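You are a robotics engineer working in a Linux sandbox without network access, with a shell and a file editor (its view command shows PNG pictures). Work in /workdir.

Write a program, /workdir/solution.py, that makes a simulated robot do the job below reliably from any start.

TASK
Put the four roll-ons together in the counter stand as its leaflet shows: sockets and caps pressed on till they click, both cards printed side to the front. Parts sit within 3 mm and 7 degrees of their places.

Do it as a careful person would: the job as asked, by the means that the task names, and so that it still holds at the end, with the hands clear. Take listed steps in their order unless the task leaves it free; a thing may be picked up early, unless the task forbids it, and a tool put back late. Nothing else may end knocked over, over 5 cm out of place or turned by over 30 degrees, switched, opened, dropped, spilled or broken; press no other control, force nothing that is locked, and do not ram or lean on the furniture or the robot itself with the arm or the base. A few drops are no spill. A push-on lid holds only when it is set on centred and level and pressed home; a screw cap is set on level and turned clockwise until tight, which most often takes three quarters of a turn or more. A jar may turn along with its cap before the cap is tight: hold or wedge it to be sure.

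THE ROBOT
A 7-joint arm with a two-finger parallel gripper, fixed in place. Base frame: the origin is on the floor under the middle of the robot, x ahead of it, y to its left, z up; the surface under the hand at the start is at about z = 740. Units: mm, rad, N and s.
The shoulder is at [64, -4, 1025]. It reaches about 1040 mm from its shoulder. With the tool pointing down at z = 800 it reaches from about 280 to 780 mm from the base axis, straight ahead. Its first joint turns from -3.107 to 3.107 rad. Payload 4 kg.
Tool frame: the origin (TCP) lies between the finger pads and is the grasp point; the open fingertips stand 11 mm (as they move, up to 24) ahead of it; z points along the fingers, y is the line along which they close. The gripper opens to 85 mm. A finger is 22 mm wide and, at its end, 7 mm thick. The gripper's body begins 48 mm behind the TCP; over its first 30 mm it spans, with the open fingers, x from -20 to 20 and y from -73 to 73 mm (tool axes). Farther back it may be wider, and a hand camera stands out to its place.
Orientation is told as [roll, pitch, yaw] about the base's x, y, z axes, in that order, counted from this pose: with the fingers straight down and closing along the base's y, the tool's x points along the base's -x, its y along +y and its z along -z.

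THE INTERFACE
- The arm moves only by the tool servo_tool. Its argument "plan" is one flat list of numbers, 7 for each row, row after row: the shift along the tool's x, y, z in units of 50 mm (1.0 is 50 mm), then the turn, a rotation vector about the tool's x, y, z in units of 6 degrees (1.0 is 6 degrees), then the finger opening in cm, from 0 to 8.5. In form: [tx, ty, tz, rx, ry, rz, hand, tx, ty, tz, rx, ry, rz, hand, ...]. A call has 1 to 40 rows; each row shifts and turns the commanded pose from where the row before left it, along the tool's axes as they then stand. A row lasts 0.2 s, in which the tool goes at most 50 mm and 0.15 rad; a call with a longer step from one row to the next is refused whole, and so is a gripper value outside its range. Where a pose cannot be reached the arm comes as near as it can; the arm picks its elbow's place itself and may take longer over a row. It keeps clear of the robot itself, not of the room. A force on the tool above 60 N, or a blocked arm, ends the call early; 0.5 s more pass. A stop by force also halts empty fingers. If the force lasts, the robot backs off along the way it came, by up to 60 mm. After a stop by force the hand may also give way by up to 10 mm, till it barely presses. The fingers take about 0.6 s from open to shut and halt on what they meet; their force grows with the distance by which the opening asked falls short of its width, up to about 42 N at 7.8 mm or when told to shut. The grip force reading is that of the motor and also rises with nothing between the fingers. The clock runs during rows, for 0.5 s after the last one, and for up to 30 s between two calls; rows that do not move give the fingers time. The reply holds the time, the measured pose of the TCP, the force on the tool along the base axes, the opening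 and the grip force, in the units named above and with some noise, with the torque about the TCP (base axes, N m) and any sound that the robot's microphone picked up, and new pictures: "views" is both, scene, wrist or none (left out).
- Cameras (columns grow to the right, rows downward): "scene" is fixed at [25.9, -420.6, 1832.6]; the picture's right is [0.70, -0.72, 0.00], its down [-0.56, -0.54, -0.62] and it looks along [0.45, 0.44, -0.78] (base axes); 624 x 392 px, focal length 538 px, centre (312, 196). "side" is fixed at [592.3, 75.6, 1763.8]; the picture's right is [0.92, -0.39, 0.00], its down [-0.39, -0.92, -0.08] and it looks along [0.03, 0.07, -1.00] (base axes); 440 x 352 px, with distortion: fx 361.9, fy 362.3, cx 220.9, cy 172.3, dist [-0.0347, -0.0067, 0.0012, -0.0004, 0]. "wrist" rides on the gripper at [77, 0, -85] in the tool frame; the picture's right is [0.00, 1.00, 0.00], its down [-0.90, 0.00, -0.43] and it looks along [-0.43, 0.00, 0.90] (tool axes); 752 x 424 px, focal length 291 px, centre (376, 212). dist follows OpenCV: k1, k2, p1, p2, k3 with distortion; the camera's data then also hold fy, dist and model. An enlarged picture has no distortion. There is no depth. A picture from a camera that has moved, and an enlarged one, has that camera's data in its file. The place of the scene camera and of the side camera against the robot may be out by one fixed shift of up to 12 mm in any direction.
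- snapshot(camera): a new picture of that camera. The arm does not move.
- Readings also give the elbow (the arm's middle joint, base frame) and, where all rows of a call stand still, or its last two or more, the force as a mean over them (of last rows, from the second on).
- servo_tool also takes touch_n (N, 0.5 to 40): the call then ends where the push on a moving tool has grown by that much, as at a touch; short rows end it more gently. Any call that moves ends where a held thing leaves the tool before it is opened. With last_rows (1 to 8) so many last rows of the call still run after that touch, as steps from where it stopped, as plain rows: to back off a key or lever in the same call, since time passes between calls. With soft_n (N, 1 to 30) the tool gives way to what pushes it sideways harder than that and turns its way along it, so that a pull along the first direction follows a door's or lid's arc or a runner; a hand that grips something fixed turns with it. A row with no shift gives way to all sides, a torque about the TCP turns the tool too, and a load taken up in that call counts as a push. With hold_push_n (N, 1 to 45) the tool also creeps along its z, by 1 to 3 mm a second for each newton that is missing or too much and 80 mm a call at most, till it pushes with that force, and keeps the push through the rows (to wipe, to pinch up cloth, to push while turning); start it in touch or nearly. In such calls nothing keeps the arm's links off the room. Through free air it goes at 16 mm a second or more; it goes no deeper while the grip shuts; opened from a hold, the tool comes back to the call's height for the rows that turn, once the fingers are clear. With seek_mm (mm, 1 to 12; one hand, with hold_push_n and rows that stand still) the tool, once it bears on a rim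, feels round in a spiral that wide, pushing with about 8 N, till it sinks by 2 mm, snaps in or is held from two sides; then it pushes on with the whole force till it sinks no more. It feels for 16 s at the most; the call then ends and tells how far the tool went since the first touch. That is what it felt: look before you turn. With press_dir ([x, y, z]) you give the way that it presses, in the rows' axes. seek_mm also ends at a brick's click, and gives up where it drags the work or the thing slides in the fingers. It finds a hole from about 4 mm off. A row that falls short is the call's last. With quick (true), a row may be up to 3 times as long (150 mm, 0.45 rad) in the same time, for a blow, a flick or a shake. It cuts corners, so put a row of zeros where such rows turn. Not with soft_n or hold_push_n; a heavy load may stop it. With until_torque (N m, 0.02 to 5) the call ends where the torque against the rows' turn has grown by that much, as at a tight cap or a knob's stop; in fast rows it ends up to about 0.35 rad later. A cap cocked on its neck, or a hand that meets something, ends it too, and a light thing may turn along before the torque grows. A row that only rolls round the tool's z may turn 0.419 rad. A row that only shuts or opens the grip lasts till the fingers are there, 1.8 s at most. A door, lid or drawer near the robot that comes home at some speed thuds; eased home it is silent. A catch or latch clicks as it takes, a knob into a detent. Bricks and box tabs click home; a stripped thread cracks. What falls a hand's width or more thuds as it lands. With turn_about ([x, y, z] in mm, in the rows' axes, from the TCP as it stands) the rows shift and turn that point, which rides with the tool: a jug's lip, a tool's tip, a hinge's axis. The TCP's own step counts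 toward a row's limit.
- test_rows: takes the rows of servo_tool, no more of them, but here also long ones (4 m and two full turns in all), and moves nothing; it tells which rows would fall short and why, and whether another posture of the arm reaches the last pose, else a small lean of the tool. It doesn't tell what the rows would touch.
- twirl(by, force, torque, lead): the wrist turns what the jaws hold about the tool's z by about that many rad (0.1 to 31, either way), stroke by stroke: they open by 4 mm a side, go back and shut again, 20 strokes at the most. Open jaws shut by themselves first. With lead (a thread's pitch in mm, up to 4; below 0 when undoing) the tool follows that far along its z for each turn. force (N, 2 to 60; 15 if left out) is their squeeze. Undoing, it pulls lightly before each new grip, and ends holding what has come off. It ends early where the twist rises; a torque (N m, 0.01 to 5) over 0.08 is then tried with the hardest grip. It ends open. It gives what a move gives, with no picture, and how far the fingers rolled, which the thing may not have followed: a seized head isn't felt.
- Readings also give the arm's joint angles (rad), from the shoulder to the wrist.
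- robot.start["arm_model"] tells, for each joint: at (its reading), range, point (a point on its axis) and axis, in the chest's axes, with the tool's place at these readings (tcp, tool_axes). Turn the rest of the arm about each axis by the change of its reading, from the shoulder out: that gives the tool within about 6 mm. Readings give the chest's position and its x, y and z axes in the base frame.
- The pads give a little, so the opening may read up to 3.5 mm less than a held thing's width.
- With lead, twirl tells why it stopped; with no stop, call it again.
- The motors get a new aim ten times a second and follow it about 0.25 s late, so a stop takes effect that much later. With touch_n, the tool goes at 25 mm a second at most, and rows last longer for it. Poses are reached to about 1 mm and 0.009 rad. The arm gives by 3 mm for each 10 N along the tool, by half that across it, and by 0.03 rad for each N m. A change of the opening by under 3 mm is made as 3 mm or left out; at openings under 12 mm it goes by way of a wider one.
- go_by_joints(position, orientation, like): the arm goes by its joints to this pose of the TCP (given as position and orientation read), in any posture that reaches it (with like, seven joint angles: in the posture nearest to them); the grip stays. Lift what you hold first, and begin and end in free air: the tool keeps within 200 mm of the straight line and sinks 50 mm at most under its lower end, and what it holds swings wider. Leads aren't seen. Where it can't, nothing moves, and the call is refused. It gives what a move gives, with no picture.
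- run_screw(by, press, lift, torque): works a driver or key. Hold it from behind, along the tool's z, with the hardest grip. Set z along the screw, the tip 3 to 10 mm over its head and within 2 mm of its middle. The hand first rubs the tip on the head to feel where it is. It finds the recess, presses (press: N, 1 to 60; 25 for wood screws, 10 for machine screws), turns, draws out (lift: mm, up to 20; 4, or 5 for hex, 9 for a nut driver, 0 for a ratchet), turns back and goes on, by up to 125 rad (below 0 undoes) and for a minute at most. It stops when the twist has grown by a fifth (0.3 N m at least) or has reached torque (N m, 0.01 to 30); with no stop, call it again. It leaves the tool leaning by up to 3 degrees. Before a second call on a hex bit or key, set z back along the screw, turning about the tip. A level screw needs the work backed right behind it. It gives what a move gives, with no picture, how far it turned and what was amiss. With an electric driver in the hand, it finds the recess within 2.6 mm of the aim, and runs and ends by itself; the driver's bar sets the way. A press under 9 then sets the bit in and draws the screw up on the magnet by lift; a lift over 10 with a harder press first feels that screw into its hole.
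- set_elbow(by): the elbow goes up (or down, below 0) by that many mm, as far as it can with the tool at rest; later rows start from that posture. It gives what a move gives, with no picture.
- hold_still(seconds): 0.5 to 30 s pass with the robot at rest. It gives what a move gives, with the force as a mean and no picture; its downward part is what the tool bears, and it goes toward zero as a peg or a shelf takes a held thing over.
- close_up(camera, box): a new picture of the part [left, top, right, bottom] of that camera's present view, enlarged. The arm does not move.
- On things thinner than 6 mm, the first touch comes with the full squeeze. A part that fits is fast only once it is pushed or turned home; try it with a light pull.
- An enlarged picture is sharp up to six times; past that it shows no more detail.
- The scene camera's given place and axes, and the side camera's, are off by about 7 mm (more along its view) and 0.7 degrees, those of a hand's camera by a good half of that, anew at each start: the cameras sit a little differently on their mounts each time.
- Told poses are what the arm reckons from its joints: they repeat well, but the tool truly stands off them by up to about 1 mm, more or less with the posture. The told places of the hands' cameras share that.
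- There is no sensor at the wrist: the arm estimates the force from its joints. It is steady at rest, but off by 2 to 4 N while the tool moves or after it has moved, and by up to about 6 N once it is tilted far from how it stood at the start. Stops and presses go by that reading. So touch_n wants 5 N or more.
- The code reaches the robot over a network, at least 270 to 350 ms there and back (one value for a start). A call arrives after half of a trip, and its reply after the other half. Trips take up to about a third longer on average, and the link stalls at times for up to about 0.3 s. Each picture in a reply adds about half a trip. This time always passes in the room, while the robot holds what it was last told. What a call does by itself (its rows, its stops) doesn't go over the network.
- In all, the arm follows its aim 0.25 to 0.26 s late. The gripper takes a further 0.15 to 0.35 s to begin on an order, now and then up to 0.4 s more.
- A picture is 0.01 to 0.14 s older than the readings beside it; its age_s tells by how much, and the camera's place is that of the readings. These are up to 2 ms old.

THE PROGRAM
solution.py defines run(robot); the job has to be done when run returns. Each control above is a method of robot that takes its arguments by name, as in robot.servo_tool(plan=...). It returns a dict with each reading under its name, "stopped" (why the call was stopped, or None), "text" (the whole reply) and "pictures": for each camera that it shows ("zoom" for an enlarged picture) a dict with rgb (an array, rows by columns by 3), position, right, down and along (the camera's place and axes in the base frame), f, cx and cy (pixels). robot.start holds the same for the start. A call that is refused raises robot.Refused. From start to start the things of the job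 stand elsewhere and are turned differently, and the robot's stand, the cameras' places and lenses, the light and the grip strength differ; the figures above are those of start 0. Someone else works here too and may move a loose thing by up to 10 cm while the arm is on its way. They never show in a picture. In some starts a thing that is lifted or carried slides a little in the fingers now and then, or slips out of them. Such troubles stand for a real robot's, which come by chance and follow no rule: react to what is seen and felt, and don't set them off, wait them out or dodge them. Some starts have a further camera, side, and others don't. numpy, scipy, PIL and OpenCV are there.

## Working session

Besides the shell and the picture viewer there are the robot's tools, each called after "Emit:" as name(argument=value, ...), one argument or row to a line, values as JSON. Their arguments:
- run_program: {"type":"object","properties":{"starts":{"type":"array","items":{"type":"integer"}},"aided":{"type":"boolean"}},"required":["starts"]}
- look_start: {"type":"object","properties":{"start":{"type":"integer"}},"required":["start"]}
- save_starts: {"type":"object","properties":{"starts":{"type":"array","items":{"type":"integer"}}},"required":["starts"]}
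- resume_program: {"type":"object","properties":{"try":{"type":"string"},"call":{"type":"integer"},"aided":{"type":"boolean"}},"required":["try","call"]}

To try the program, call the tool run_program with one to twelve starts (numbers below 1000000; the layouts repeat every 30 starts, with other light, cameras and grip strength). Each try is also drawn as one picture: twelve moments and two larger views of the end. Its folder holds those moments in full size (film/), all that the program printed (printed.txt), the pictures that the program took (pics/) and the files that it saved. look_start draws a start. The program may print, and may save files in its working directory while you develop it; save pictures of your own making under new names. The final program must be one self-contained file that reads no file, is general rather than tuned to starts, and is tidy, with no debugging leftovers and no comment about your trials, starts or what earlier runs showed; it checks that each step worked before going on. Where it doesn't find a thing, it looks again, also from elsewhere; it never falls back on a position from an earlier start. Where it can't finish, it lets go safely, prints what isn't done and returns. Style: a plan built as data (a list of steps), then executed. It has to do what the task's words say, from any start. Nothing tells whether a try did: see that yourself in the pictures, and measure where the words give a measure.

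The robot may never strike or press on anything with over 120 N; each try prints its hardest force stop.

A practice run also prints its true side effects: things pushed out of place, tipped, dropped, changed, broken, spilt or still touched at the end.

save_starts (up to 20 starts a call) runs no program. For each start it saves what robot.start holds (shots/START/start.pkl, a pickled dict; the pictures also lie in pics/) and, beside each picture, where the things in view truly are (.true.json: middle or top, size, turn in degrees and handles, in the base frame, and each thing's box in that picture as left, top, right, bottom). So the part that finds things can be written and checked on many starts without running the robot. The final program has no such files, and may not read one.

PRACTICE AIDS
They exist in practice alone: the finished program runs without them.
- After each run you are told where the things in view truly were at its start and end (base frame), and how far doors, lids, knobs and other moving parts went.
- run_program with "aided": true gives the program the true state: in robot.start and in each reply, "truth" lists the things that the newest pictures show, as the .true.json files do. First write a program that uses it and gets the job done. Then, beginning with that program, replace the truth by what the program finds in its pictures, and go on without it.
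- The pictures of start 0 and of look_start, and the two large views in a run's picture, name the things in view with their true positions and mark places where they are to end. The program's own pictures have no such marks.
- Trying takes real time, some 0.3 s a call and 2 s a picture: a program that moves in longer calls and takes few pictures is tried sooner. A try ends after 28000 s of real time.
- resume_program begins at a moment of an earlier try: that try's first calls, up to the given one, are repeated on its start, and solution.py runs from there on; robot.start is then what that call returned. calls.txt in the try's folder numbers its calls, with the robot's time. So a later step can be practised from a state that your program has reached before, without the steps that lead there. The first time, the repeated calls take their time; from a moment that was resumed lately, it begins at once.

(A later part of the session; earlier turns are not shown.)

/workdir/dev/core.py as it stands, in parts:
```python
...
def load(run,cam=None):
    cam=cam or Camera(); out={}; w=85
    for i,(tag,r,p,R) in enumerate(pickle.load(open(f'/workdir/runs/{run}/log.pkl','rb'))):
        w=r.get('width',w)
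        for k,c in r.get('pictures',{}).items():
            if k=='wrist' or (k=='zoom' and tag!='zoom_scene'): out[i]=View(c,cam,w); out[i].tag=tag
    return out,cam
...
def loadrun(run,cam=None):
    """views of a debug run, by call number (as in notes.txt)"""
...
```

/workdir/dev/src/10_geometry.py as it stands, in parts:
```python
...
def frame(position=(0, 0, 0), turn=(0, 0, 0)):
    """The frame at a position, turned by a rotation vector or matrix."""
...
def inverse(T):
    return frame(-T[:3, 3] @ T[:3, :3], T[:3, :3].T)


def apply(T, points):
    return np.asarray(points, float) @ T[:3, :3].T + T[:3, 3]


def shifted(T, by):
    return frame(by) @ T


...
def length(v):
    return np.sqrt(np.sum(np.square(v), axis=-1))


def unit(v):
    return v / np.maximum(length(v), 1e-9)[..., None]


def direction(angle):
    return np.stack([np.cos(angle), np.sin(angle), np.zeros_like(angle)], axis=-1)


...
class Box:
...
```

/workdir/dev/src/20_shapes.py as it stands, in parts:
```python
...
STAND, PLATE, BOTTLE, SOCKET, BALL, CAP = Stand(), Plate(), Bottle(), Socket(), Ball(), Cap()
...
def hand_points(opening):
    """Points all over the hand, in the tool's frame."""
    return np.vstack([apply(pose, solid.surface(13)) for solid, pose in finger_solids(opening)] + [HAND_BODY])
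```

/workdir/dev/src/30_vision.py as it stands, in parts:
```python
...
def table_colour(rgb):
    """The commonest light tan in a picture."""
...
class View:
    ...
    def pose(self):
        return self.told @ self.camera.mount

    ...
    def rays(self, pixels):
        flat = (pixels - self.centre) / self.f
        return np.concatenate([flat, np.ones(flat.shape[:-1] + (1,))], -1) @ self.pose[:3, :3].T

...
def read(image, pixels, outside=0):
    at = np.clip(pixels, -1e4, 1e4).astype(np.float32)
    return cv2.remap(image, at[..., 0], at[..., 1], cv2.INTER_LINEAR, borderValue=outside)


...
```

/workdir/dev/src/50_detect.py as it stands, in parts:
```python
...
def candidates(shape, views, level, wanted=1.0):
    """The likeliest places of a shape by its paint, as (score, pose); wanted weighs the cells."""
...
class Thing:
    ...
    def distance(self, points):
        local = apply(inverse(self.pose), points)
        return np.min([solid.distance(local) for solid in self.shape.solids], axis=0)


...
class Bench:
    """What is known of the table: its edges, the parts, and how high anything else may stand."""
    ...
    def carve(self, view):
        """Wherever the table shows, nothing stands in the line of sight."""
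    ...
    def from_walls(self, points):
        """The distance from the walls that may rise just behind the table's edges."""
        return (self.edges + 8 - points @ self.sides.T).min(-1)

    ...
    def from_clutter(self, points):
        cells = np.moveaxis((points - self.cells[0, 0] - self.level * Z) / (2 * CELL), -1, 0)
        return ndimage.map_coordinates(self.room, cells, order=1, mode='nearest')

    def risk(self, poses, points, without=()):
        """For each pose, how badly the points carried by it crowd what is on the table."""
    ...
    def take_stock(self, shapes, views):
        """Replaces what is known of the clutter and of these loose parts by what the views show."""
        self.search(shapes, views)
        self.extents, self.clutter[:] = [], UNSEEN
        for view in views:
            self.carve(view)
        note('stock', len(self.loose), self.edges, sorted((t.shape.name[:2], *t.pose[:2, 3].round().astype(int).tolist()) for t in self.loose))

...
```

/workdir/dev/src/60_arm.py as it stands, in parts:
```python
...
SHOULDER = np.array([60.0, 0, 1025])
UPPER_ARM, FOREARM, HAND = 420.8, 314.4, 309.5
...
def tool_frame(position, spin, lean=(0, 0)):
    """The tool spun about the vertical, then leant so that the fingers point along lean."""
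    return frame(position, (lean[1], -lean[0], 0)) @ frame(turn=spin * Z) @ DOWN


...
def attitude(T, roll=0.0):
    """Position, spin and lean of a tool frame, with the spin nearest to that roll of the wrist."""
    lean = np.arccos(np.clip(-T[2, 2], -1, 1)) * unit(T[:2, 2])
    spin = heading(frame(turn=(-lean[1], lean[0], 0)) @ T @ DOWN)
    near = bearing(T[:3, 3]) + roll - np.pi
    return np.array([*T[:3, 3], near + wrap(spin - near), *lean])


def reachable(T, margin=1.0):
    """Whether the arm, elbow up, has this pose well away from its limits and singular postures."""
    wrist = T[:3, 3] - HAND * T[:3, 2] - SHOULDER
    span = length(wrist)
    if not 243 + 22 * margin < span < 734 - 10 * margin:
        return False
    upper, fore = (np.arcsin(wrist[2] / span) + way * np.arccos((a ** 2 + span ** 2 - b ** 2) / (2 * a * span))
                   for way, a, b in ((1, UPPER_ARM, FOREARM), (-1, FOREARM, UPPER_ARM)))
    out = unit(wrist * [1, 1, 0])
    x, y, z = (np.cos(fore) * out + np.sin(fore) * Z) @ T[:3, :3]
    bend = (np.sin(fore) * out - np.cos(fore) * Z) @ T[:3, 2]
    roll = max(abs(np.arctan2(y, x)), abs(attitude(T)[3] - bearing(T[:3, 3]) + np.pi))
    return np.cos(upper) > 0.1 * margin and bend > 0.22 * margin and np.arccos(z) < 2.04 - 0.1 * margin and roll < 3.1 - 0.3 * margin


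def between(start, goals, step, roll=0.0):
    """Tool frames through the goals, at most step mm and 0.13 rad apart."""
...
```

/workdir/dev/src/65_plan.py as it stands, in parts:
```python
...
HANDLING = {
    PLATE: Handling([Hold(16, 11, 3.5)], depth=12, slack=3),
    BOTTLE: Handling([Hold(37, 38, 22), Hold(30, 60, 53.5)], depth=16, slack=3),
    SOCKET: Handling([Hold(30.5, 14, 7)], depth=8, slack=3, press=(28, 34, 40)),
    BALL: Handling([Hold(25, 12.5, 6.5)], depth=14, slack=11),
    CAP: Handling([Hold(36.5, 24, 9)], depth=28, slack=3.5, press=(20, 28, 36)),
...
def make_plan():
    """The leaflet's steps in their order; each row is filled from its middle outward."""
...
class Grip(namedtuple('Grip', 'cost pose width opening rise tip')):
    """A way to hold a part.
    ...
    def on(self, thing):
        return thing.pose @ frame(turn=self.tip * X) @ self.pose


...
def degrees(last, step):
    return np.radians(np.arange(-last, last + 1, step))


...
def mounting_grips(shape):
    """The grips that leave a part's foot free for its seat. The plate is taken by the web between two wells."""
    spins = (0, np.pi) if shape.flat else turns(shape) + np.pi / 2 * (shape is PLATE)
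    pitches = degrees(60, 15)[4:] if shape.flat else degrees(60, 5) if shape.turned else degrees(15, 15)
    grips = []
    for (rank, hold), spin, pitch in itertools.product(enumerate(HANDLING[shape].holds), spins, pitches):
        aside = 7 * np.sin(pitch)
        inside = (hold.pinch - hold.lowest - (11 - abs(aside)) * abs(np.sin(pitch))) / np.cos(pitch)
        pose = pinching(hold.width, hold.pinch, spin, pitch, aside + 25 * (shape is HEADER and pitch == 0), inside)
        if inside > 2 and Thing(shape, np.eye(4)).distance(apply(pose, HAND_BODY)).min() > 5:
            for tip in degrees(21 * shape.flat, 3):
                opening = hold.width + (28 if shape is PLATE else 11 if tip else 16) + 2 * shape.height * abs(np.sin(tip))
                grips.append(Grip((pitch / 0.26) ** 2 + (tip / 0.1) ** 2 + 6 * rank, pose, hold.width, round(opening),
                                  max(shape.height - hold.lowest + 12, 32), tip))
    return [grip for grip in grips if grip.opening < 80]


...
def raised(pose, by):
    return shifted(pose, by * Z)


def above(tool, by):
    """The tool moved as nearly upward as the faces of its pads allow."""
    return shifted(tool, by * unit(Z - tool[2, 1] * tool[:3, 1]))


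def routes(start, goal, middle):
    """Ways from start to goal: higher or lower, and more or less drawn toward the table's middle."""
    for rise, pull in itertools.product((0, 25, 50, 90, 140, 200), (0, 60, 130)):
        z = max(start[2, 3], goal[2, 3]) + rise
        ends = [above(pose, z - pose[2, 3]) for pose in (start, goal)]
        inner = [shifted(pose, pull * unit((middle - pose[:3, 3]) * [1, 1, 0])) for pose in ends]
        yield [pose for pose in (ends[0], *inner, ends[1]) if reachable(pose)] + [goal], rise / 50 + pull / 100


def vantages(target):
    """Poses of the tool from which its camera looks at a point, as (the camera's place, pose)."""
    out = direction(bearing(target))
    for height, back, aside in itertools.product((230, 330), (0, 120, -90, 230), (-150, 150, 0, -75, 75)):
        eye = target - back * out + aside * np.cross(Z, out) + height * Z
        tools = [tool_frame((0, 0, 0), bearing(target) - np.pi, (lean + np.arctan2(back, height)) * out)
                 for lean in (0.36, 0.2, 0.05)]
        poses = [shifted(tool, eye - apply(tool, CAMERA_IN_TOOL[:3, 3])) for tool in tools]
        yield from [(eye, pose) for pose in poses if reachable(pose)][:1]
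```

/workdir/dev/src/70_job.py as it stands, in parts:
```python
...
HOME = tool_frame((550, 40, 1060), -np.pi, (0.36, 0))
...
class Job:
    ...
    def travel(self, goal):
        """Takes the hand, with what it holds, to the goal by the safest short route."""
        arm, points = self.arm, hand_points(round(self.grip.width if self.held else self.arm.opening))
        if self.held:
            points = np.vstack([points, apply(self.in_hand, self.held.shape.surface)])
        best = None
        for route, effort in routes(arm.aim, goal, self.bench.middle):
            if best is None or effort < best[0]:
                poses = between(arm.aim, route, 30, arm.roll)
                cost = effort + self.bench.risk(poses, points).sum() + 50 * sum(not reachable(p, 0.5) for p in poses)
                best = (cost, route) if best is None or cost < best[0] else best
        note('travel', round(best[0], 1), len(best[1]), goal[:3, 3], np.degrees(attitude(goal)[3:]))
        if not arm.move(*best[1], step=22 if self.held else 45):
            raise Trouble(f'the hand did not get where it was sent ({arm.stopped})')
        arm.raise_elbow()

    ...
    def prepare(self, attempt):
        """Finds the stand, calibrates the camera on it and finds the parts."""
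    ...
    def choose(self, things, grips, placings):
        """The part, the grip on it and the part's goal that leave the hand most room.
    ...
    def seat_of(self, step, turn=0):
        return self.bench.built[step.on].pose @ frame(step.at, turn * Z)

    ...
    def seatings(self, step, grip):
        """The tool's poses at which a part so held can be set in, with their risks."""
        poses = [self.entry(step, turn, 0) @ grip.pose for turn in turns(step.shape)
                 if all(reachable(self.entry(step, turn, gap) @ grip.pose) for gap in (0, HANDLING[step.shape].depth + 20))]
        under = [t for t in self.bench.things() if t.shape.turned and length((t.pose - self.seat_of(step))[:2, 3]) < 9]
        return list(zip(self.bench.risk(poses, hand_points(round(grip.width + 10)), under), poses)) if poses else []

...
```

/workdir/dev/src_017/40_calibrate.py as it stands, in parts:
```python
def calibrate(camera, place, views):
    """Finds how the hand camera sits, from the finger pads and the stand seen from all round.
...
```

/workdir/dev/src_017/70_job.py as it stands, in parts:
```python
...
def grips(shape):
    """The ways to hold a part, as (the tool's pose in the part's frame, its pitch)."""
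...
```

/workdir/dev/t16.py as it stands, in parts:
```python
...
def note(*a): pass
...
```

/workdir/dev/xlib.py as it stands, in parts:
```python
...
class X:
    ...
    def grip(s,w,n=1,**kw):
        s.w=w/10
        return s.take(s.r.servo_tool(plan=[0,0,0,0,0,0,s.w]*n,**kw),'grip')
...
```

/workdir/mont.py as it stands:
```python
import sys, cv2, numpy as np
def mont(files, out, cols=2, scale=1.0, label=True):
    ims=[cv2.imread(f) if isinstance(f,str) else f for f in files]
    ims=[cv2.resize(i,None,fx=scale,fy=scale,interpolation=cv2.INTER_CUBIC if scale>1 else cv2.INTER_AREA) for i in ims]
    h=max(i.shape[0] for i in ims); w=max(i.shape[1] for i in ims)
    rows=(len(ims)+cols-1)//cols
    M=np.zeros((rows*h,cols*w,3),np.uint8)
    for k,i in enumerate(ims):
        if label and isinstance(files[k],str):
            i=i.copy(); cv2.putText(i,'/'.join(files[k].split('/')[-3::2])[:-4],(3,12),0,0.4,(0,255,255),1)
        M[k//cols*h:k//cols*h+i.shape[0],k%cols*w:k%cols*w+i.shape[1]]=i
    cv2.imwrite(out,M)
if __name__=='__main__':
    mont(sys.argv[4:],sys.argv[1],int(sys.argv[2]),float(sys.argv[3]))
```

View /workdir/v/a.png

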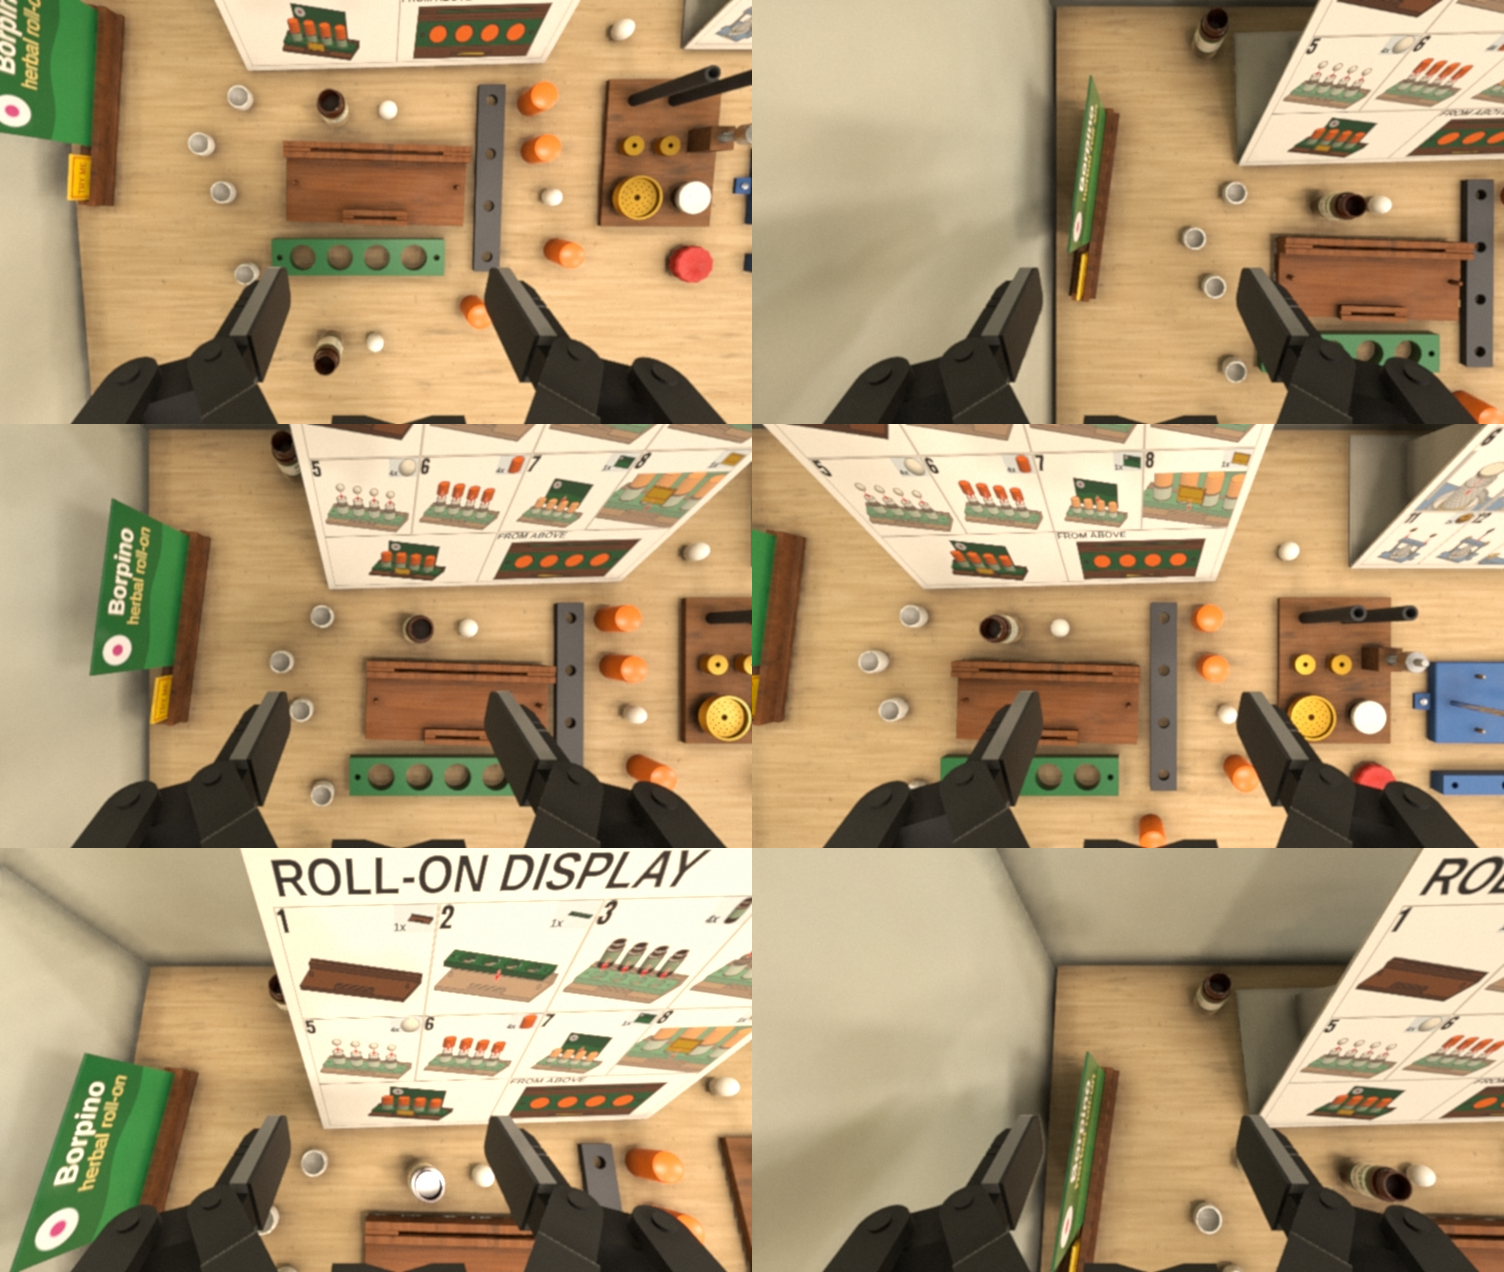

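```bash
cd /workdir/dev; cat t16.py; cat > prep.py <<'E'
"""replays prepare() of a debug run; caches the bench"""
from core import *
import time
def prep(run,fresh=False):
    f=f'/tmp/prep_{run}.pk'
    V,cam=loadrun(run)
    L=pickle.load(open(f'/workdir/runs/{run}/calls.pkl','rb'))
    ks=sorted(V); n=next(i for i,k in enumerate(ks) if V[k].f>320)-1
    views=[V[k] for k in ks[:n]]; close=[V[k] for k in ks[n:n+6]]
    cam.table_colour=table_colour(views[0].rgb)
    if os.path.exists(f) and not fresh:
        cam.mount,level,edges,extents,clutter,loose,stand=pickle.load(open(f,'rb'))
        b=Bench(); b.level,b.edges,b.extents,b.clutter=level,edges,extents,clutter
        sh={s.name:s for s in HANDLING}
        b.loose=[Thing(sh[n],p) for n,p in loose]; b.built['stand']=Thing(STAND,stand)
        return b,V,cam,L
    b=Bench()
    for v in views: b.carve(v)
    place=candidates(STAND,views,b.level)[0][1]
    found=calibrate(cam,place,close[::2]+close[1::2]+views)
    b.built['stand']=Thing(STAND,found.pose); b.level=found.pose[2,3]
    b.take_stock(list(HANDLING),views+close[::2])
    pickle.dump((cam.mount,b.level,b.edges,b.extents,b.clutter,[(t.shape.name,t.pose) for t in b.loose],found.pose),open(f,'wb'))
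    return b,V,cam,L
def job_of(b):
    j=Job.__new__(Job); j.bench=b; j.held=None; j.fallen={}; j.flaws=[]; return j
E
cat > t19.py <<'E'
from prep import *
b,V,cam,L=prep('020_start7')
im=np.clip(b.clutter/320*255,0,255).astype(np.uint8)
im=cv2.applyColorMap(im,cv2.COLORMAP_JET)[::-1,::-1]
cv2.imwrite('/workdir/v/a.png',cv2.resize(im,None,fx=6,fy=6,interpolation=cv2.INTER_NEAREST))
P=hand_points(46); print(len(P))
poses=between(HOME,[tool_frame((600,100,800),-np.pi)],10); t=time.time(); b.risk(poses,P); print(len(poses),time.time()-t)
t=time.time(); b.risk(poses,P); print(len(poses),time.time()-t)
t=time.time(); [reachable(p) for p in poses]; print(time.time()-t)
# leaflet corners
def tri(obs):
    A=np.zeros((3,3));bb=np.zeros(3)
    for k,px in obs:
        v=V[k]; d=unit(v.rays(np.array(px,float))); M=np.eye(3)-np.outer(d,d); A+=M; bb+=M@v.pose[:3,3]
    return np.linalg.solve(A,bb)
print(tri([(16,(327,588-424)),(18,(924-752,589-424)),(14,(1238-752,165))]))
print(tri([(16,(621,582-424)),(18,(1216-752,582-424))]))
print('title R', tri([(27,(277,865-848)),(29,(1441-752,860-848))]))
E
python3 t19.py
```

```text
from core import *
import time
np.set_printoptions(precision=1)
SH={s.name:s for s in (STAND,*HANDLING)}
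def mk(n):
    level,edges,clutter,th=pickle.load(open(f'/tmp/bench_{n}.pk','rb'))
    j=Job.__new__(Job); b=j.bench=Bench(); b.level,b.edges,b.clutter=level,edges,clutter
    for nm,p in th:
        if nm=='stand': b.built['stand']=Thing(STAND,p)
        else: b.loose.append(Thing(SH[nm],p))
    return j
def gaps(j,pose,pts,wo):
    p=apply(pose,pts); b=j.bench
    return dict(wall=round(float(b.from_walls(p).min()),1),clut=round(float(b.from_clutter(p).min()),1),**{t.shape.name[:2]:round(float(t.distance(p).min()),1) for t in b.things(*wo) if t.distance(p).min()<14})
import core
core.note=lambda *a:None
def note(*a): pass
if __name__=='__main__':
  for n in sys.argv[1:]:
    j=mk(n); b=j.bench
    if 0 and n=='7': b.loose.append(Thing(BOTTLE,frame((934,275,740)))); b.clutter[length(b.cells[...,:2]-(934,275))<35]=0
    for st in make_plan():
        things=[t for t in b.loose if t.shape is st.shape]
        if st.shape.flat and things[0].pose[1,1]<0: things[0].pose=things[0].pose@frame(turn=np.pi*Z)
        t=time.time()
        try: th,g,goal=j.choose(things,mounting_grips(st.shape),partial(j.seatings,st))
        except Trouble as e: print(n,st.name,e); break
        r=b.risk([g.on(th)],hand_points(g.opening),[th])[0]
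        if r>8 or g.cost>8: print(n,st.name,round(time.time()-t,1),th.pose[:2,3],'cost',round(g.cost,1),round(r,1),g.width,round(np.degrees(g.tip)),np.degrees(attitude(g.on(th))[3:]),gaps(j,g.on(th),hand_points(g.opening),[th]))
        b.loose.remove(th); b.built[st.name]=Thing(st.shape,j.seat_of(st))
calibrate 0.38 4863
calibrate 0.92 5184
stock 19 [488.772 994.209 794.992] [('ba', 365, 45), ('ba', 583, -210), ('ba', 705, 27), ('ba', 814, -296), ('bo', 360, 112), ('bo', 365, 242), ('bo', 703, 102), ('bo', 935, 274), ('ca', 415, -103), ('ca', 503, -226), ('ca', 649, -186), ('ca', 718, -178), ('he', 742, 429), ('pl', 495, 70), ('so', 470, 234), ('so', 589, 264), ('so', 657, 292), ('so', 721, 235), ('ti', 609, 444)]
1325
28 0.32700157165527344
28 0.025536298751831055
0.002180814743041992
[761.193 226.332 744.757]
[ 770.813 -195.851  745.793]
title R [909.557 213.411 995.665]
```

View /workdir/v/a.png

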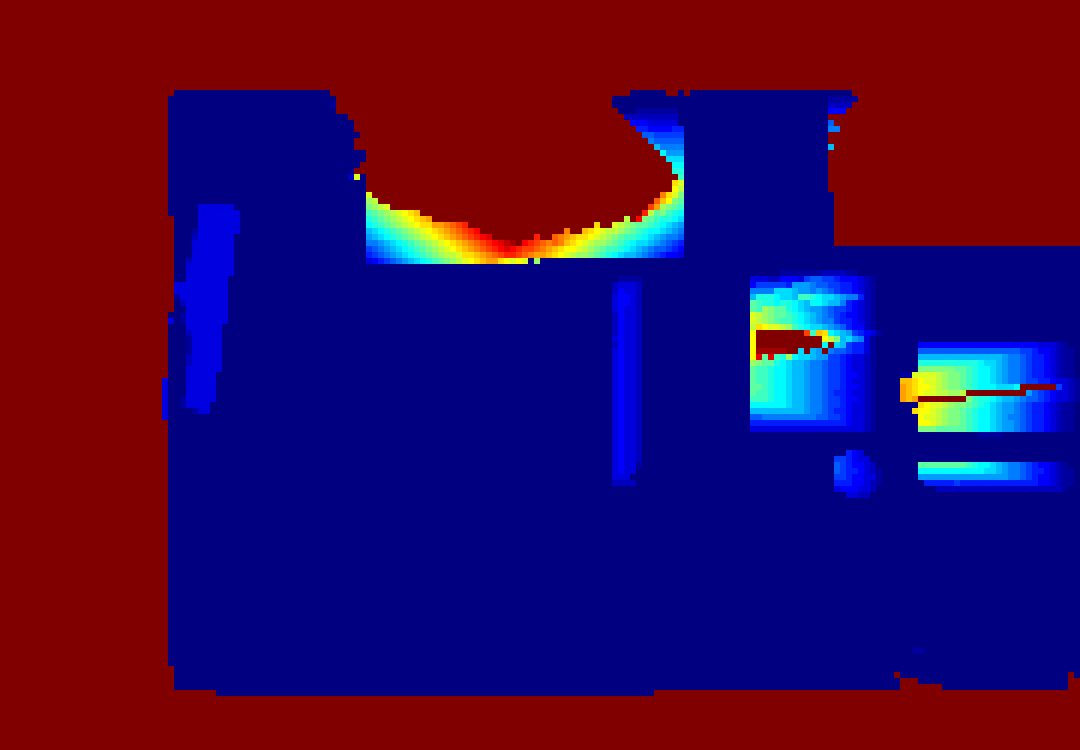

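```bash
cd /workdir/dev; python3 - <<'E'
s=open('src/65_plan.py').read()
old=s[s.index("def routes("):s.index("def vantages(")]
new='''def routes(start, goal):
    """Ways from start to goal as (effort, poses): higher or lower, and more or less round about at either end."""
    asides = [(far / 90, far * way) for far in (80, 170) for way in direction(degrees(180, 45)[1:])]
    detours = [(0, 0 * X, 0 * X)] + [(e, a * first, a * last) for e, a in asides for first, last in ((1, 0), (0, 1), (1, 1))]
    for rise, (effort, first, last) in itertools.product((0, 25, 50, 90, 140, 200), detours):
        z = max(start[2, 3], goal[2, 3]) + rise
        a, b = (above(pose, z - pose[2, 3]) for pose in (start, goal))
        yield rise / 50 + effort, [pose for pose in (a, shifted(a, first), shifted(b, last), b) if reachable(pose)] + [goal]


'''
s=s.replace(old,new); open('src/65_plan.py','w').write(s)
s=open('src/70_job.py').read()
old=s[s.index("        best = None\n        for route, effort"):s.index("        note('travel'")]
new='''        best = (np.inf,)
        for effort, route in sorted(routes(arm.aim, goal), key=lambda r: r[0]):
            if effort < best[0]:
                poses = between(arm.aim, route, 30, arm.roll)
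                cost = effort + self.bench.risk(poses, points).sum() + 50 * sum(not reachable(p, 0.5) for p in poses)
                best = (cost, route) if cost < best[0] else best
'''
s=s.replace(old,new); open('src/70_job.py','w').write(s)
E
cat > t20.py <<'E'
from prep import *
np.set_printoptions(precision=0)
b,V,cam,L=prep('020_start7'); j=job_of(b)
plan=make_plan()
class A: pass
a=j.arm=A(); a.aim=tool_frame((600,19,856),-np.pi); a.roll=0; a.opening=46; a.raise_elbow=lambda:0
def mv(*g,**k):
    for p in g: print('   ',p[:3,3],np.degrees(attitude(p)[3:]),b.risk([p],hand_points(46)).round(1))
    a.aim=g[-1]; return True
a.move=mv
b.built['plate']=Thing(PLATE,j.seat_of(plan[0]))
th=[t for t in b.loose if t.pose[0,3]>900]
t=time.time(); thing,grip,goal=j.choose(th,mounting_grips(BOTTLE),partial(j.seatings,plan[4])); print(time.time()-t,grip.cost)
def gaps(pose,pts,wo):
    p=apply(pose,pts)
    return dict(wall=round(float(b.from_walls(p).min()),1),clut=round(float(b.from_clutter(p).min()),1),at=p[b.from_clutter(p).argmin()],miny=p[p[:,1].argmin()])
print(gaps(grip.on(thing),hand_points(46),0))
t=time.time(); j.travel(above(grip.on(thing),grip.rise)); print(time.time()-t)
j.held=thing; j.grip=grip; j.in_hand=inverse(grip.pose); b.loose.remove(thing)
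t=time.time(); j.travel(raised(goal@grip.pose,36)); print(time.time()-t)
E
python3 t20.py; cd ..; python3 mont.py v/a.png 6 0.42 $(for i in $(seq 0 29); do echo shots/$i/pics/000_scene.png; done)
```

```text
choose 28.7 [935. 274. 740.] [-195.   48.  -13.] 30 0
1.2883381843566895 17.26543712228952
{'wall': 48.5, 'clut': -6.1, 'at': array([891., 227., 850.]), 'miny': array([856., 224., 878.])}
travel 24.3 4 [923. 277. 849.] [-195.   48.  -13.]
    [600.  19. 946.] [-180.   -0.   -0.] [0.]
    [600.  19. 946.] [-180.   -0.   -0.] [0.]
    [866. 334. 946.] [-195.   48.  -13.] [0.]
    [923. 277. 849.] [-195.   48.  -13.] [11.]
8.250913858413696
travel 4.9 4 [592. -26. 869.] [-242.   24.  -44.]
    [866. 334. 919.] [-195.   48.  -13.] [0.]
    [535.  30. 919.] [-242.   24.  -44.] [0.]
    [592. -26. 919.] [-242.   24.  -44.] [0.]
    [592. -26. 869.] [-242.   24.  -44.] [0.]
7.556969881057739
```

View /workdir/v/a.png

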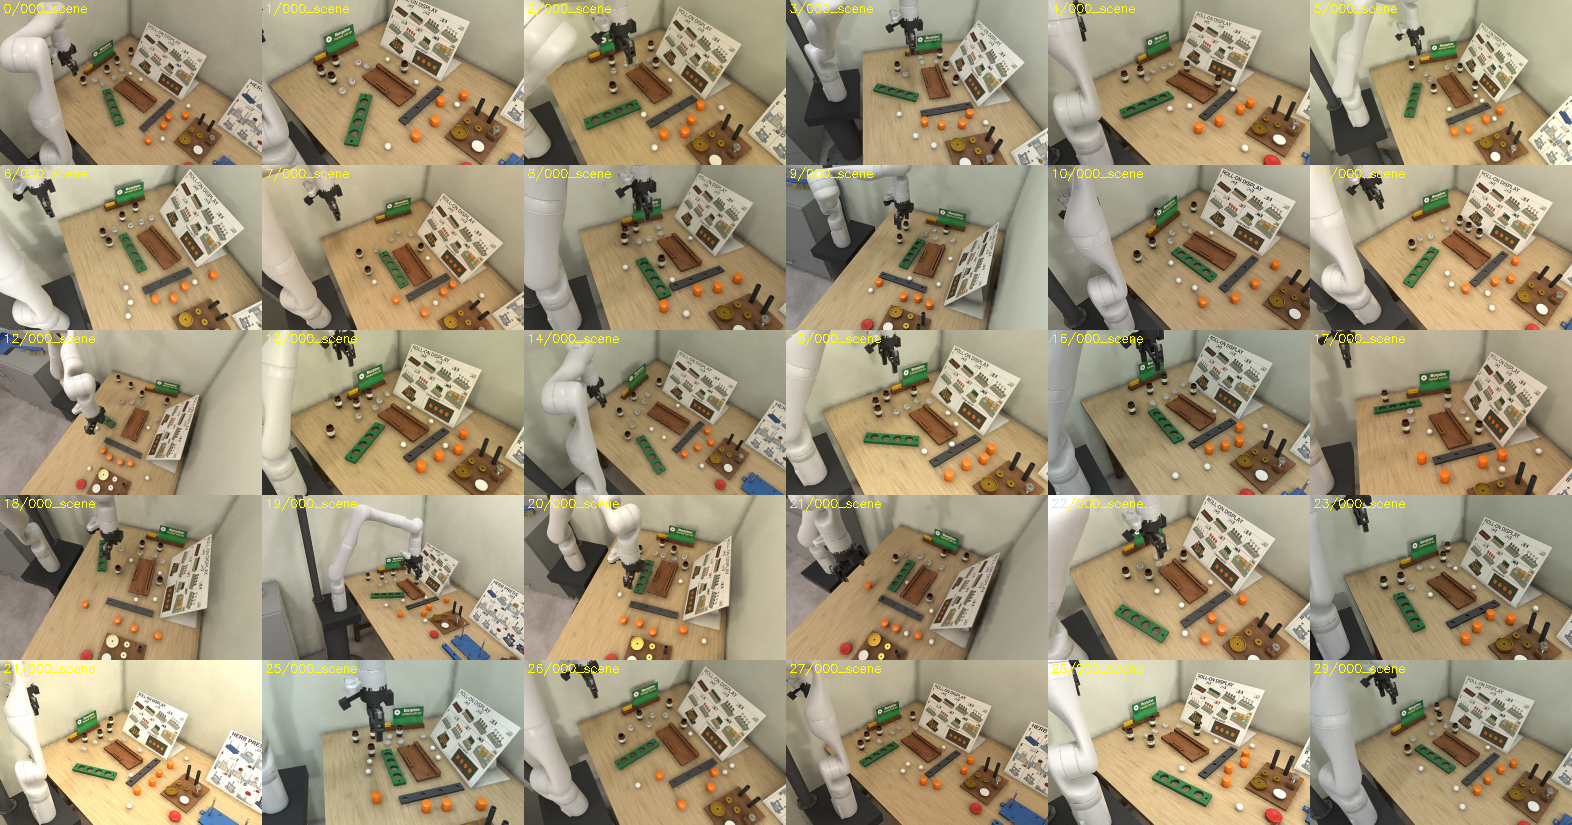

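```bash
cd /workdir/dev; grep choose ../runs/020_start10/notes.txt | head -6; python3 - <<'E'
s=open('src/60_arm.py').read()
s=s.replace("""    bend = (np.sin(fore) * out - np.cos(fore) * Z) @ T[:3, 2]
""","""    bend = (np.sin(fore) * out - np.cos(fore) * Z) @ T[:3, 2] + 0.6 * abs(np.cross(Z, out) @ T[:3, 2])
""")
open('src/60_arm.py','w').write(s)
s=open('src/65_plan.py').read()
s=s.replace("degrees(60, 5) if shape.turned","degrees(75, 5) if shape.turned")
s=s.replace("""                grips.append(Grip((pitch / 0.26) ** 2 + (tip / 0.1) ** 2 + 6 * rank, pose, hold.width, round(opening),
                                  max(shape.height - hold.lowest + 12, 32), tip))""","""                cost = min((pitch / 0.26) ** 2, abs(pitch) / 0.13) + (tip / 0.1) ** 2 + 6 * rank
                grips.append(Grip(cost, pose, hold.width, round(opening), max(shape.height - hold.lowest + 12, 32), tip))""")
open('src/65_plan.py','w').write(s)
E
python3 t20.py
```

```text
  39 choose 6.7 [487.4  20.  740.5] [-178.1   -0.    -0. ] 16 0
  55 choose 2.8 [310.5 228.5 740.5] [-195.   -0.    0.] 37 0
  71 choose 3.9 [421.9 247.4 740.5] [-60.    5.   -8.7] 37 0
  89 choose 4.8 [790.7 300.6 740.5] [-165.    14.5    3.9] 37 0
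 105 choose 7.9 [593.8 413.2 740.5] [-270.    0.   20.] 30 0
 131 choose 0.0 [509.2 206.8 740.5] [-120.   -0.   -0.] 30.5 0
choose 24.1 [935. 274. 740.] [-195.   48.  -13.] 30 0
1.6212639808654785 12.712804815362805
{'wall': 48.5, 'clut': -6.1, 'at': array([891., 227., 850.]), 'miny': array([856., 224., 878.])}
travel 24.3 4 [923. 277. 849.] [-195.   48.  -13.]
    [600.  19. 946.] [-180.   -0.   -0.] [0.]
    [600.  19. 946.] [-180.   -0.   -0.] [0.]
    [866. 334. 946.] [-195.   48.  -13.] [0.]
    [923. 277. 849.] [-195.   48.  -13.] [11.]
9.815623998641968
travel 4.9 4 [589. -28. 869.] [-227.   34.  -36.]
    [866. 334. 919.] [-195.   48.  -13.] [0.]
    [533.  29. 919.] [-227.   34.  -36.] [0.]
    [589. -28. 919.] [-227.   34.  -36.] [0.]
    [589. -28. 869.] [-227.   34.  -36.] [0.]
9.505245208740234
```

```bash
cd /workdir/dev; cat > t21.py <<'E'
from prep import *
np.set_printoptions(precision=0)
b,V,cam,L=prep('020_start7'); j=job_of(b)
plan=make_plan()
b.built['plate']=Thing(PLATE,j.seat_of(plan[0]))
th=[t for t in b.loose if t.pose[0,3]>900][0]
# true leaflet as a slab
leaf=frame((761,15,745),np.radians(-59.2)*Y); slab=Box((0,330),(-215,215),(-3,3))
for g in mounting_grips(BOTTLE):
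    p=g.on(th)
    if reachable(p,0.3):
        P=apply(p,hand_points(g.opening))
        d=slab.distance(apply(inverse(leaf),P)).min()
        if d>0: print(g.width,np.degrees(attitude(p)[3:]),round(np.degrees(np.arccos(-p[2,2]))),'leaf',round(d,1),'clut',b.from_clutter(P).min().round(1),'risk',b.risk([p],hand_points(g.opening),[th]).round(1),reachable(p),reachable(above(p,g.rise)),length(p[:3,3]-HAND*p[:3,2]-SHOULDER).round(),round(min([r for r,_ in j.seatings(plan[4],g)]+[999]),1))
E
python3 t21.py; grep -n "def mounting_grips" -A18 src/65_plan.py
```

```text
37 [ 0. 55.  0.] 55 leaf 5.0 clut -22.9 risk [38.] False False 683.0 6.5
37 [ 0. 50.  0.] 50 leaf 5.7 clut -23.1 risk [38.] False False 695.0 4.8
37 [ 0. 45.  0.] 45 leaf 5.7 clut -23.8 risk [40.] False False 710.0 3.8
37 [-0. 40.  0.] 40 leaf 5.7 clut -24.0 risk [40.] False False 728.0 3.0
37 [-195.   48.  -13.] 50 leaf 12.6 clut -9.6 risk [16.] False False 728.0 3.2
37 [-195.   53.  -14.] 55 leaf 16.4 clut -9.2 risk [15.] True True 719.0 3.3
37 [-195.   58.  -16.] 60 leaf 20.5 clut -9.5 risk [15.] True True 713.0 4.0
37 [-195.   63.  -17.] 65 leaf 23.3 clut -11.4 risk [18.] True True 710.0 4.2
37 [-195.   68.  -18.] 70 leaf 23.9 clut -13.8 risk [21.] True True 712.0 15.6
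37 [-195.   72.  -19.] 75 leaf 21.7 clut -18.6 risk [30.] True True 720.0 23.1
37 [-180.   60.   -0.] 60 leaf 0.7 clut -22.9 risk [38.] False True 674.0 4.0
37 [-15.  72. -19.] 75 leaf 33.4 clut -18.6 risk [1542.] True True 720.0 999
37 [-15.  68. -18.] 70 leaf 31.9 clut -13.8 risk [1316.] True True 712.0 999
37 [-15.  63. -17.] 65 leaf 32.5 clut -11.4 risk [1150.] True True 710.0 999
37 [-15.  58. -16.] 60 leaf 32.3 clut -9.5 risk [1048.] True True 713.0 9.0
37 [-15.  53. -14.] 55 leaf 30.2 clut -9.2 risk [15.] True True 719.0 6.5
37 [-15.  48. -13.] 50 leaf 28.1 clut -9.6 risk [16.] False False 728.0 4.8
30 [ 0. 60.  0.] 60 leaf 5.7 clut -22.6 risk [37.] False False 656.0 0.0
30 [-0. 55.  0.] 55 leaf 5.7 clut -22.6 risk [37.] False False 668.0 0.0
30 [-0. 50.  0.] 50 leaf 5.7 clut -22.6 risk [37.] False False 683.0 0.0
30 [ 0. 45.  0.] 45 leaf 5.7 clut -22.6 risk [37.] False False 701.0 0.0
30 [ 0. 40.  0.] 40 leaf 5.7 clut -23.4 risk [39.] False False 721.0 0.0
30 [-195.   48.  -13.] 50 leaf 4.4 clut -6.1 risk [11.] True True 719.0 0.0
30 [-195.   53.  -14.] 55 leaf 5.0 clut -5.6 risk [11.] True True 707.0 0.0
30 [-195.   58.  -16.] 60 leaf 4.9 clut -5.4 risk [10.] True True 698.0 0.0
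30 [-195.   63.  -17.] 65 leaf 4.8 clut -5.1 risk [10.] True True 691.0 0.0
30 [-195.   68.  -18.] 70 leaf 5.9 clut -4.9 risk [10.] True True 688.0 0.0
30 [-195.   72.  -19.] 75 leaf 8.5 clut -4.9 risk [10.] True True 688.0 0.0
30 [-180.   45.   -0.] 45 leaf 5.7 clut -22.6 risk [37.] True True 701.0 0.0
30 [-180.   50.   -0.] 50 leaf 5.7 clut -22.6 risk [37.] True True 683.0 0.0
30 [-180.   55.   -0.] 55 leaf 5.7 clut -22.6 risk [37.] True True 668.0 0.0
30 [-180.   60.   -0.] 60 leaf 5.7 clut -22.6 risk [37.] False False 656.0 0.0
30 [-15.  72. -19.] 75 leaf 8.5 clut -4.9 risk [1056.] True True 688.0 3.6
30 [-15.  68. -18.] 70 leaf 5.9 clut -4.9 risk [12.] True True 688.0 0.4
30 [-15.  63. -17.] 65 leaf 4.8 clut -5.1 risk [10.] True True 691.0 0.0
30 [-15.  58. -16.] 60 leaf 4.9 clut -5.4 risk [10.] True True 698.0 0.0
30 [-15.  53. -14.] 55 leaf 5.0 clut -5.6 risk [11.] True True 707.0 0.0
30 [-15.  48. -13.] 50 leaf 4.4 clut -6.1 risk [11.] True True 719.0 0.0
64:def mounting_grips(shape):
65-    """The grips that leave a part's foot free for its seat. The plate is taken by the web between two wells."""
66-    spins = (0, np.pi) if shape.flat else turns(shape) + np.pi / 2 * (shape is PLATE)
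67-    pitches = degrees(60, 15)[4:] if shape.flat else degrees(75, 5) if shape.turned else degrees(15, 15)
68-    grips = []
69-    for (rank, hold), spin, pitch in itertools.product(enumerate(HANDLING[shape].holds), spins, pitches):
70-        aside = 7 * np.sin(pitch)
71-        inside = (hold.pinch - hold.lowest - (11 - abs(aside)) * abs(np.sin(pitch))) / np.cos(pitch)
72-        pose = pinching(hold.width, hold.pinch, spin, pitch, aside + 25 * (shape is HEADER and pitch == 0), inside)
73-        if inside > 2 and Thing(shape, np.eye(4)).distance(apply(pose, HAND_BODY)).min() > 5:
74-            for tip in degrees(21 * shape.flat, 3):
75-                opening = hold.width + (28 if shape is PLATE else 11 if tip else 16) + 2 * shape.height * abs(np.sin(tip))
76-                cost = min((pitch / 0.26) ** 2, abs(pitch) / 0.13) + (tip / 0.1) ** 2 + 6 * rank
77-                grips.append(Grip(cost, pose, hold.width, round(opening), max(shape.height - hold.lowest + 12, 32), tip))
78-    return [grip for grip in grips if grip.opening < 80]
79-
80-
81-def turning_grips(thing):
82-    """The grips across a round part that lies or stands on its head."""
```

```bash
cd /workdir; for d in runs/016* runs/017* runs/019* runs/020*; do echo -n "$d: "; awk '/====/{s=$3" "$4" "$5} /TROUBLE|left the tool/{ if(n<3) printf "[%s: %s] ", s, substr($0,index($0,$2),70); n++}END{print " last:" s}' $d/notes.txt; done | cut -c1-330; sed -n '/==== plate 0/,/==== plate 1/p' runs/020_start9/notes.txt | head -3; python3 - <<'E'
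import pickle
L=pickle.load(open('/workdir/runs/020_start9/calls.pkl','rb'))
for i,(n,kw,r) in enumerate(L,1):
    if 43<=i<=52: print(i,n,r['t'],r['position'],r['width'],r.get('heard'))
E
```

```text
runs/016_start1:  last:
runs/016_start2: [header card : TROUBLE the header card does not go in]  last:header card 
runs/016_start3: [bottle 2 : !! 111.0 [509.2, 47.4, 839.3] 12.5 {'hardest press of base, trunk or a] [bottle 2 : TROUBLE the hand did not get where it was sent (stopped in row 7: the ] [bottle 4 : TROUBLE no bottle within reach]  last:bottle 4 
runs/016_start4:  last:
runs/016_start5: [bottle 2 : TROUBLE the bottle is not where it was] [socket 4 : TROUBLE no socket within reach] [ball 3 : TROUBLE the hand did not get where it was sent (None)]  last:ball 3 
runs/016_start6: [bottle 1 : TROUBLE the bottle is not where it was] [socket 1 : !! 332.5 [645.3, 350.0, 897.6] 0.0 {'heard': 'thud', 'stopped': 'stopp] [socket 1 : TROUBLE the hand did not get where it was sent (stopped in row 6: the ]  last:ball 3 
runs/017_start1: [plate  : TROUBLE the plate is not where it was] [header card : TROUBLE the hand did not get where it was sent (stopped in row 15: the] [header card : TROUBLE the hand did not get where it was sent (None)]  last:header card 
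runs/017_start10: [bottle 4 : TROUBLE no bottle within reach] [bottle 4 : TROUBLE no bottle within reach]  last:bottle 4 
runs/017_start11:  last:ticket  
runs/017_start12: [bottle 3 : TROUBLE the bottle is not where it was]  last:ticket  
runs/017_start4: [header card : TROUBLE the hand did not get where it was sent (stopped in row 2: the ] [header card : TROUBLE the hand did not get where it was sent (stopped in row 14: the]  last:header card 
runs/017_start7: [bottle 4 : TROUBLE no bottle within reach] [bottle 4 : TROUBLE no bottle within reach]  last:bottle 4 
runs/017_start8: [ticket  : TROUBLE the ticket does not go in]  last:ticket  
runs/017_start9:  last:
runs/019_start1: [looking round 0: TROUBLE the hand did not get where it was sent (None)] [looking round 1: TROUBLE the hand did not get where it was sent (None)] [looking round 2: TROUBLE the hand did not get where it was sent (None)]  last:looking round 4
runs/019_start4: [looking round 0: TROUBLE the hand did not get where it was sent (None)] [looking round 1: TROUBLE the hand did not get where it was sent (None)]  last:ticket 0 
runs/019_start7: [looking round 0: TROUBLE the hand did not get where it was sent (None)] [looking round 1: TROUBLE the hand did not get where it was sent (None)] [looking round 2: TROUBLE the hand did not get where it was sent (None)]  last:looking round 4
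runs/019_start9: [looking round 0: TROUBLE the hand did not get where it was sent (None)] [looking round 1: TROUBLE the hand did not get where it was sent (None)] [bottle 4 0: TROUBLE the bottle is not where it was]  last:bottle 4 4
runs/020_start1:  last:ticket 0 
runs/020_start10:  last:ticket 0 
runs/020_start13: [plate 0 : TROUBLE the plate does not go in] [plate 1 : TROUBLE no such part can be reached] [plate 2 : TROUBLE no such part can be reached]  last:plate 4 
runs/020_start7: [bottle 4 0: TROUBLE the hand did not get where it was sent (stopped in row 28: the] [bottle 4 1: TROUBLE no such part can be reached] [bottle 4 2: TROUBLE no such part can be reached]  last:bottle 4 4
runs/020_start8:  last:ticket 0 
runs/020_start9: [plate 0 : !! 114.2 [612.6, 70.7, 798.4] 0.0 {'stopped': 'stopped in row 4: the h] [plate 0 : TROUBLE the plate is not in the fingers] [plate 1 : TROUBLE no such part can be reached]  last:plate 4 
  38 ==== plate 0
  38 choose 6.7 [500.1  78.3 738.9] [-183.3   -0.     0. ] 16 0
  39 travel 0.0 5 [500.1  78.3 798.9] [-183.3   -0.     0. ]
43 servo_tool 103.7 [499.9, 77.7, 766.1] 44.1 None
44 servo_tool 105.6 [500.1, 77.9, 766.3] 15.2 None
45 servo_tool 107.7 [500.6, 77.9, 798.3] 15.2 NoneTraceback (most recent call last):
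  File "<stdin>", line 4, in <module>
KeyError: 't'
```

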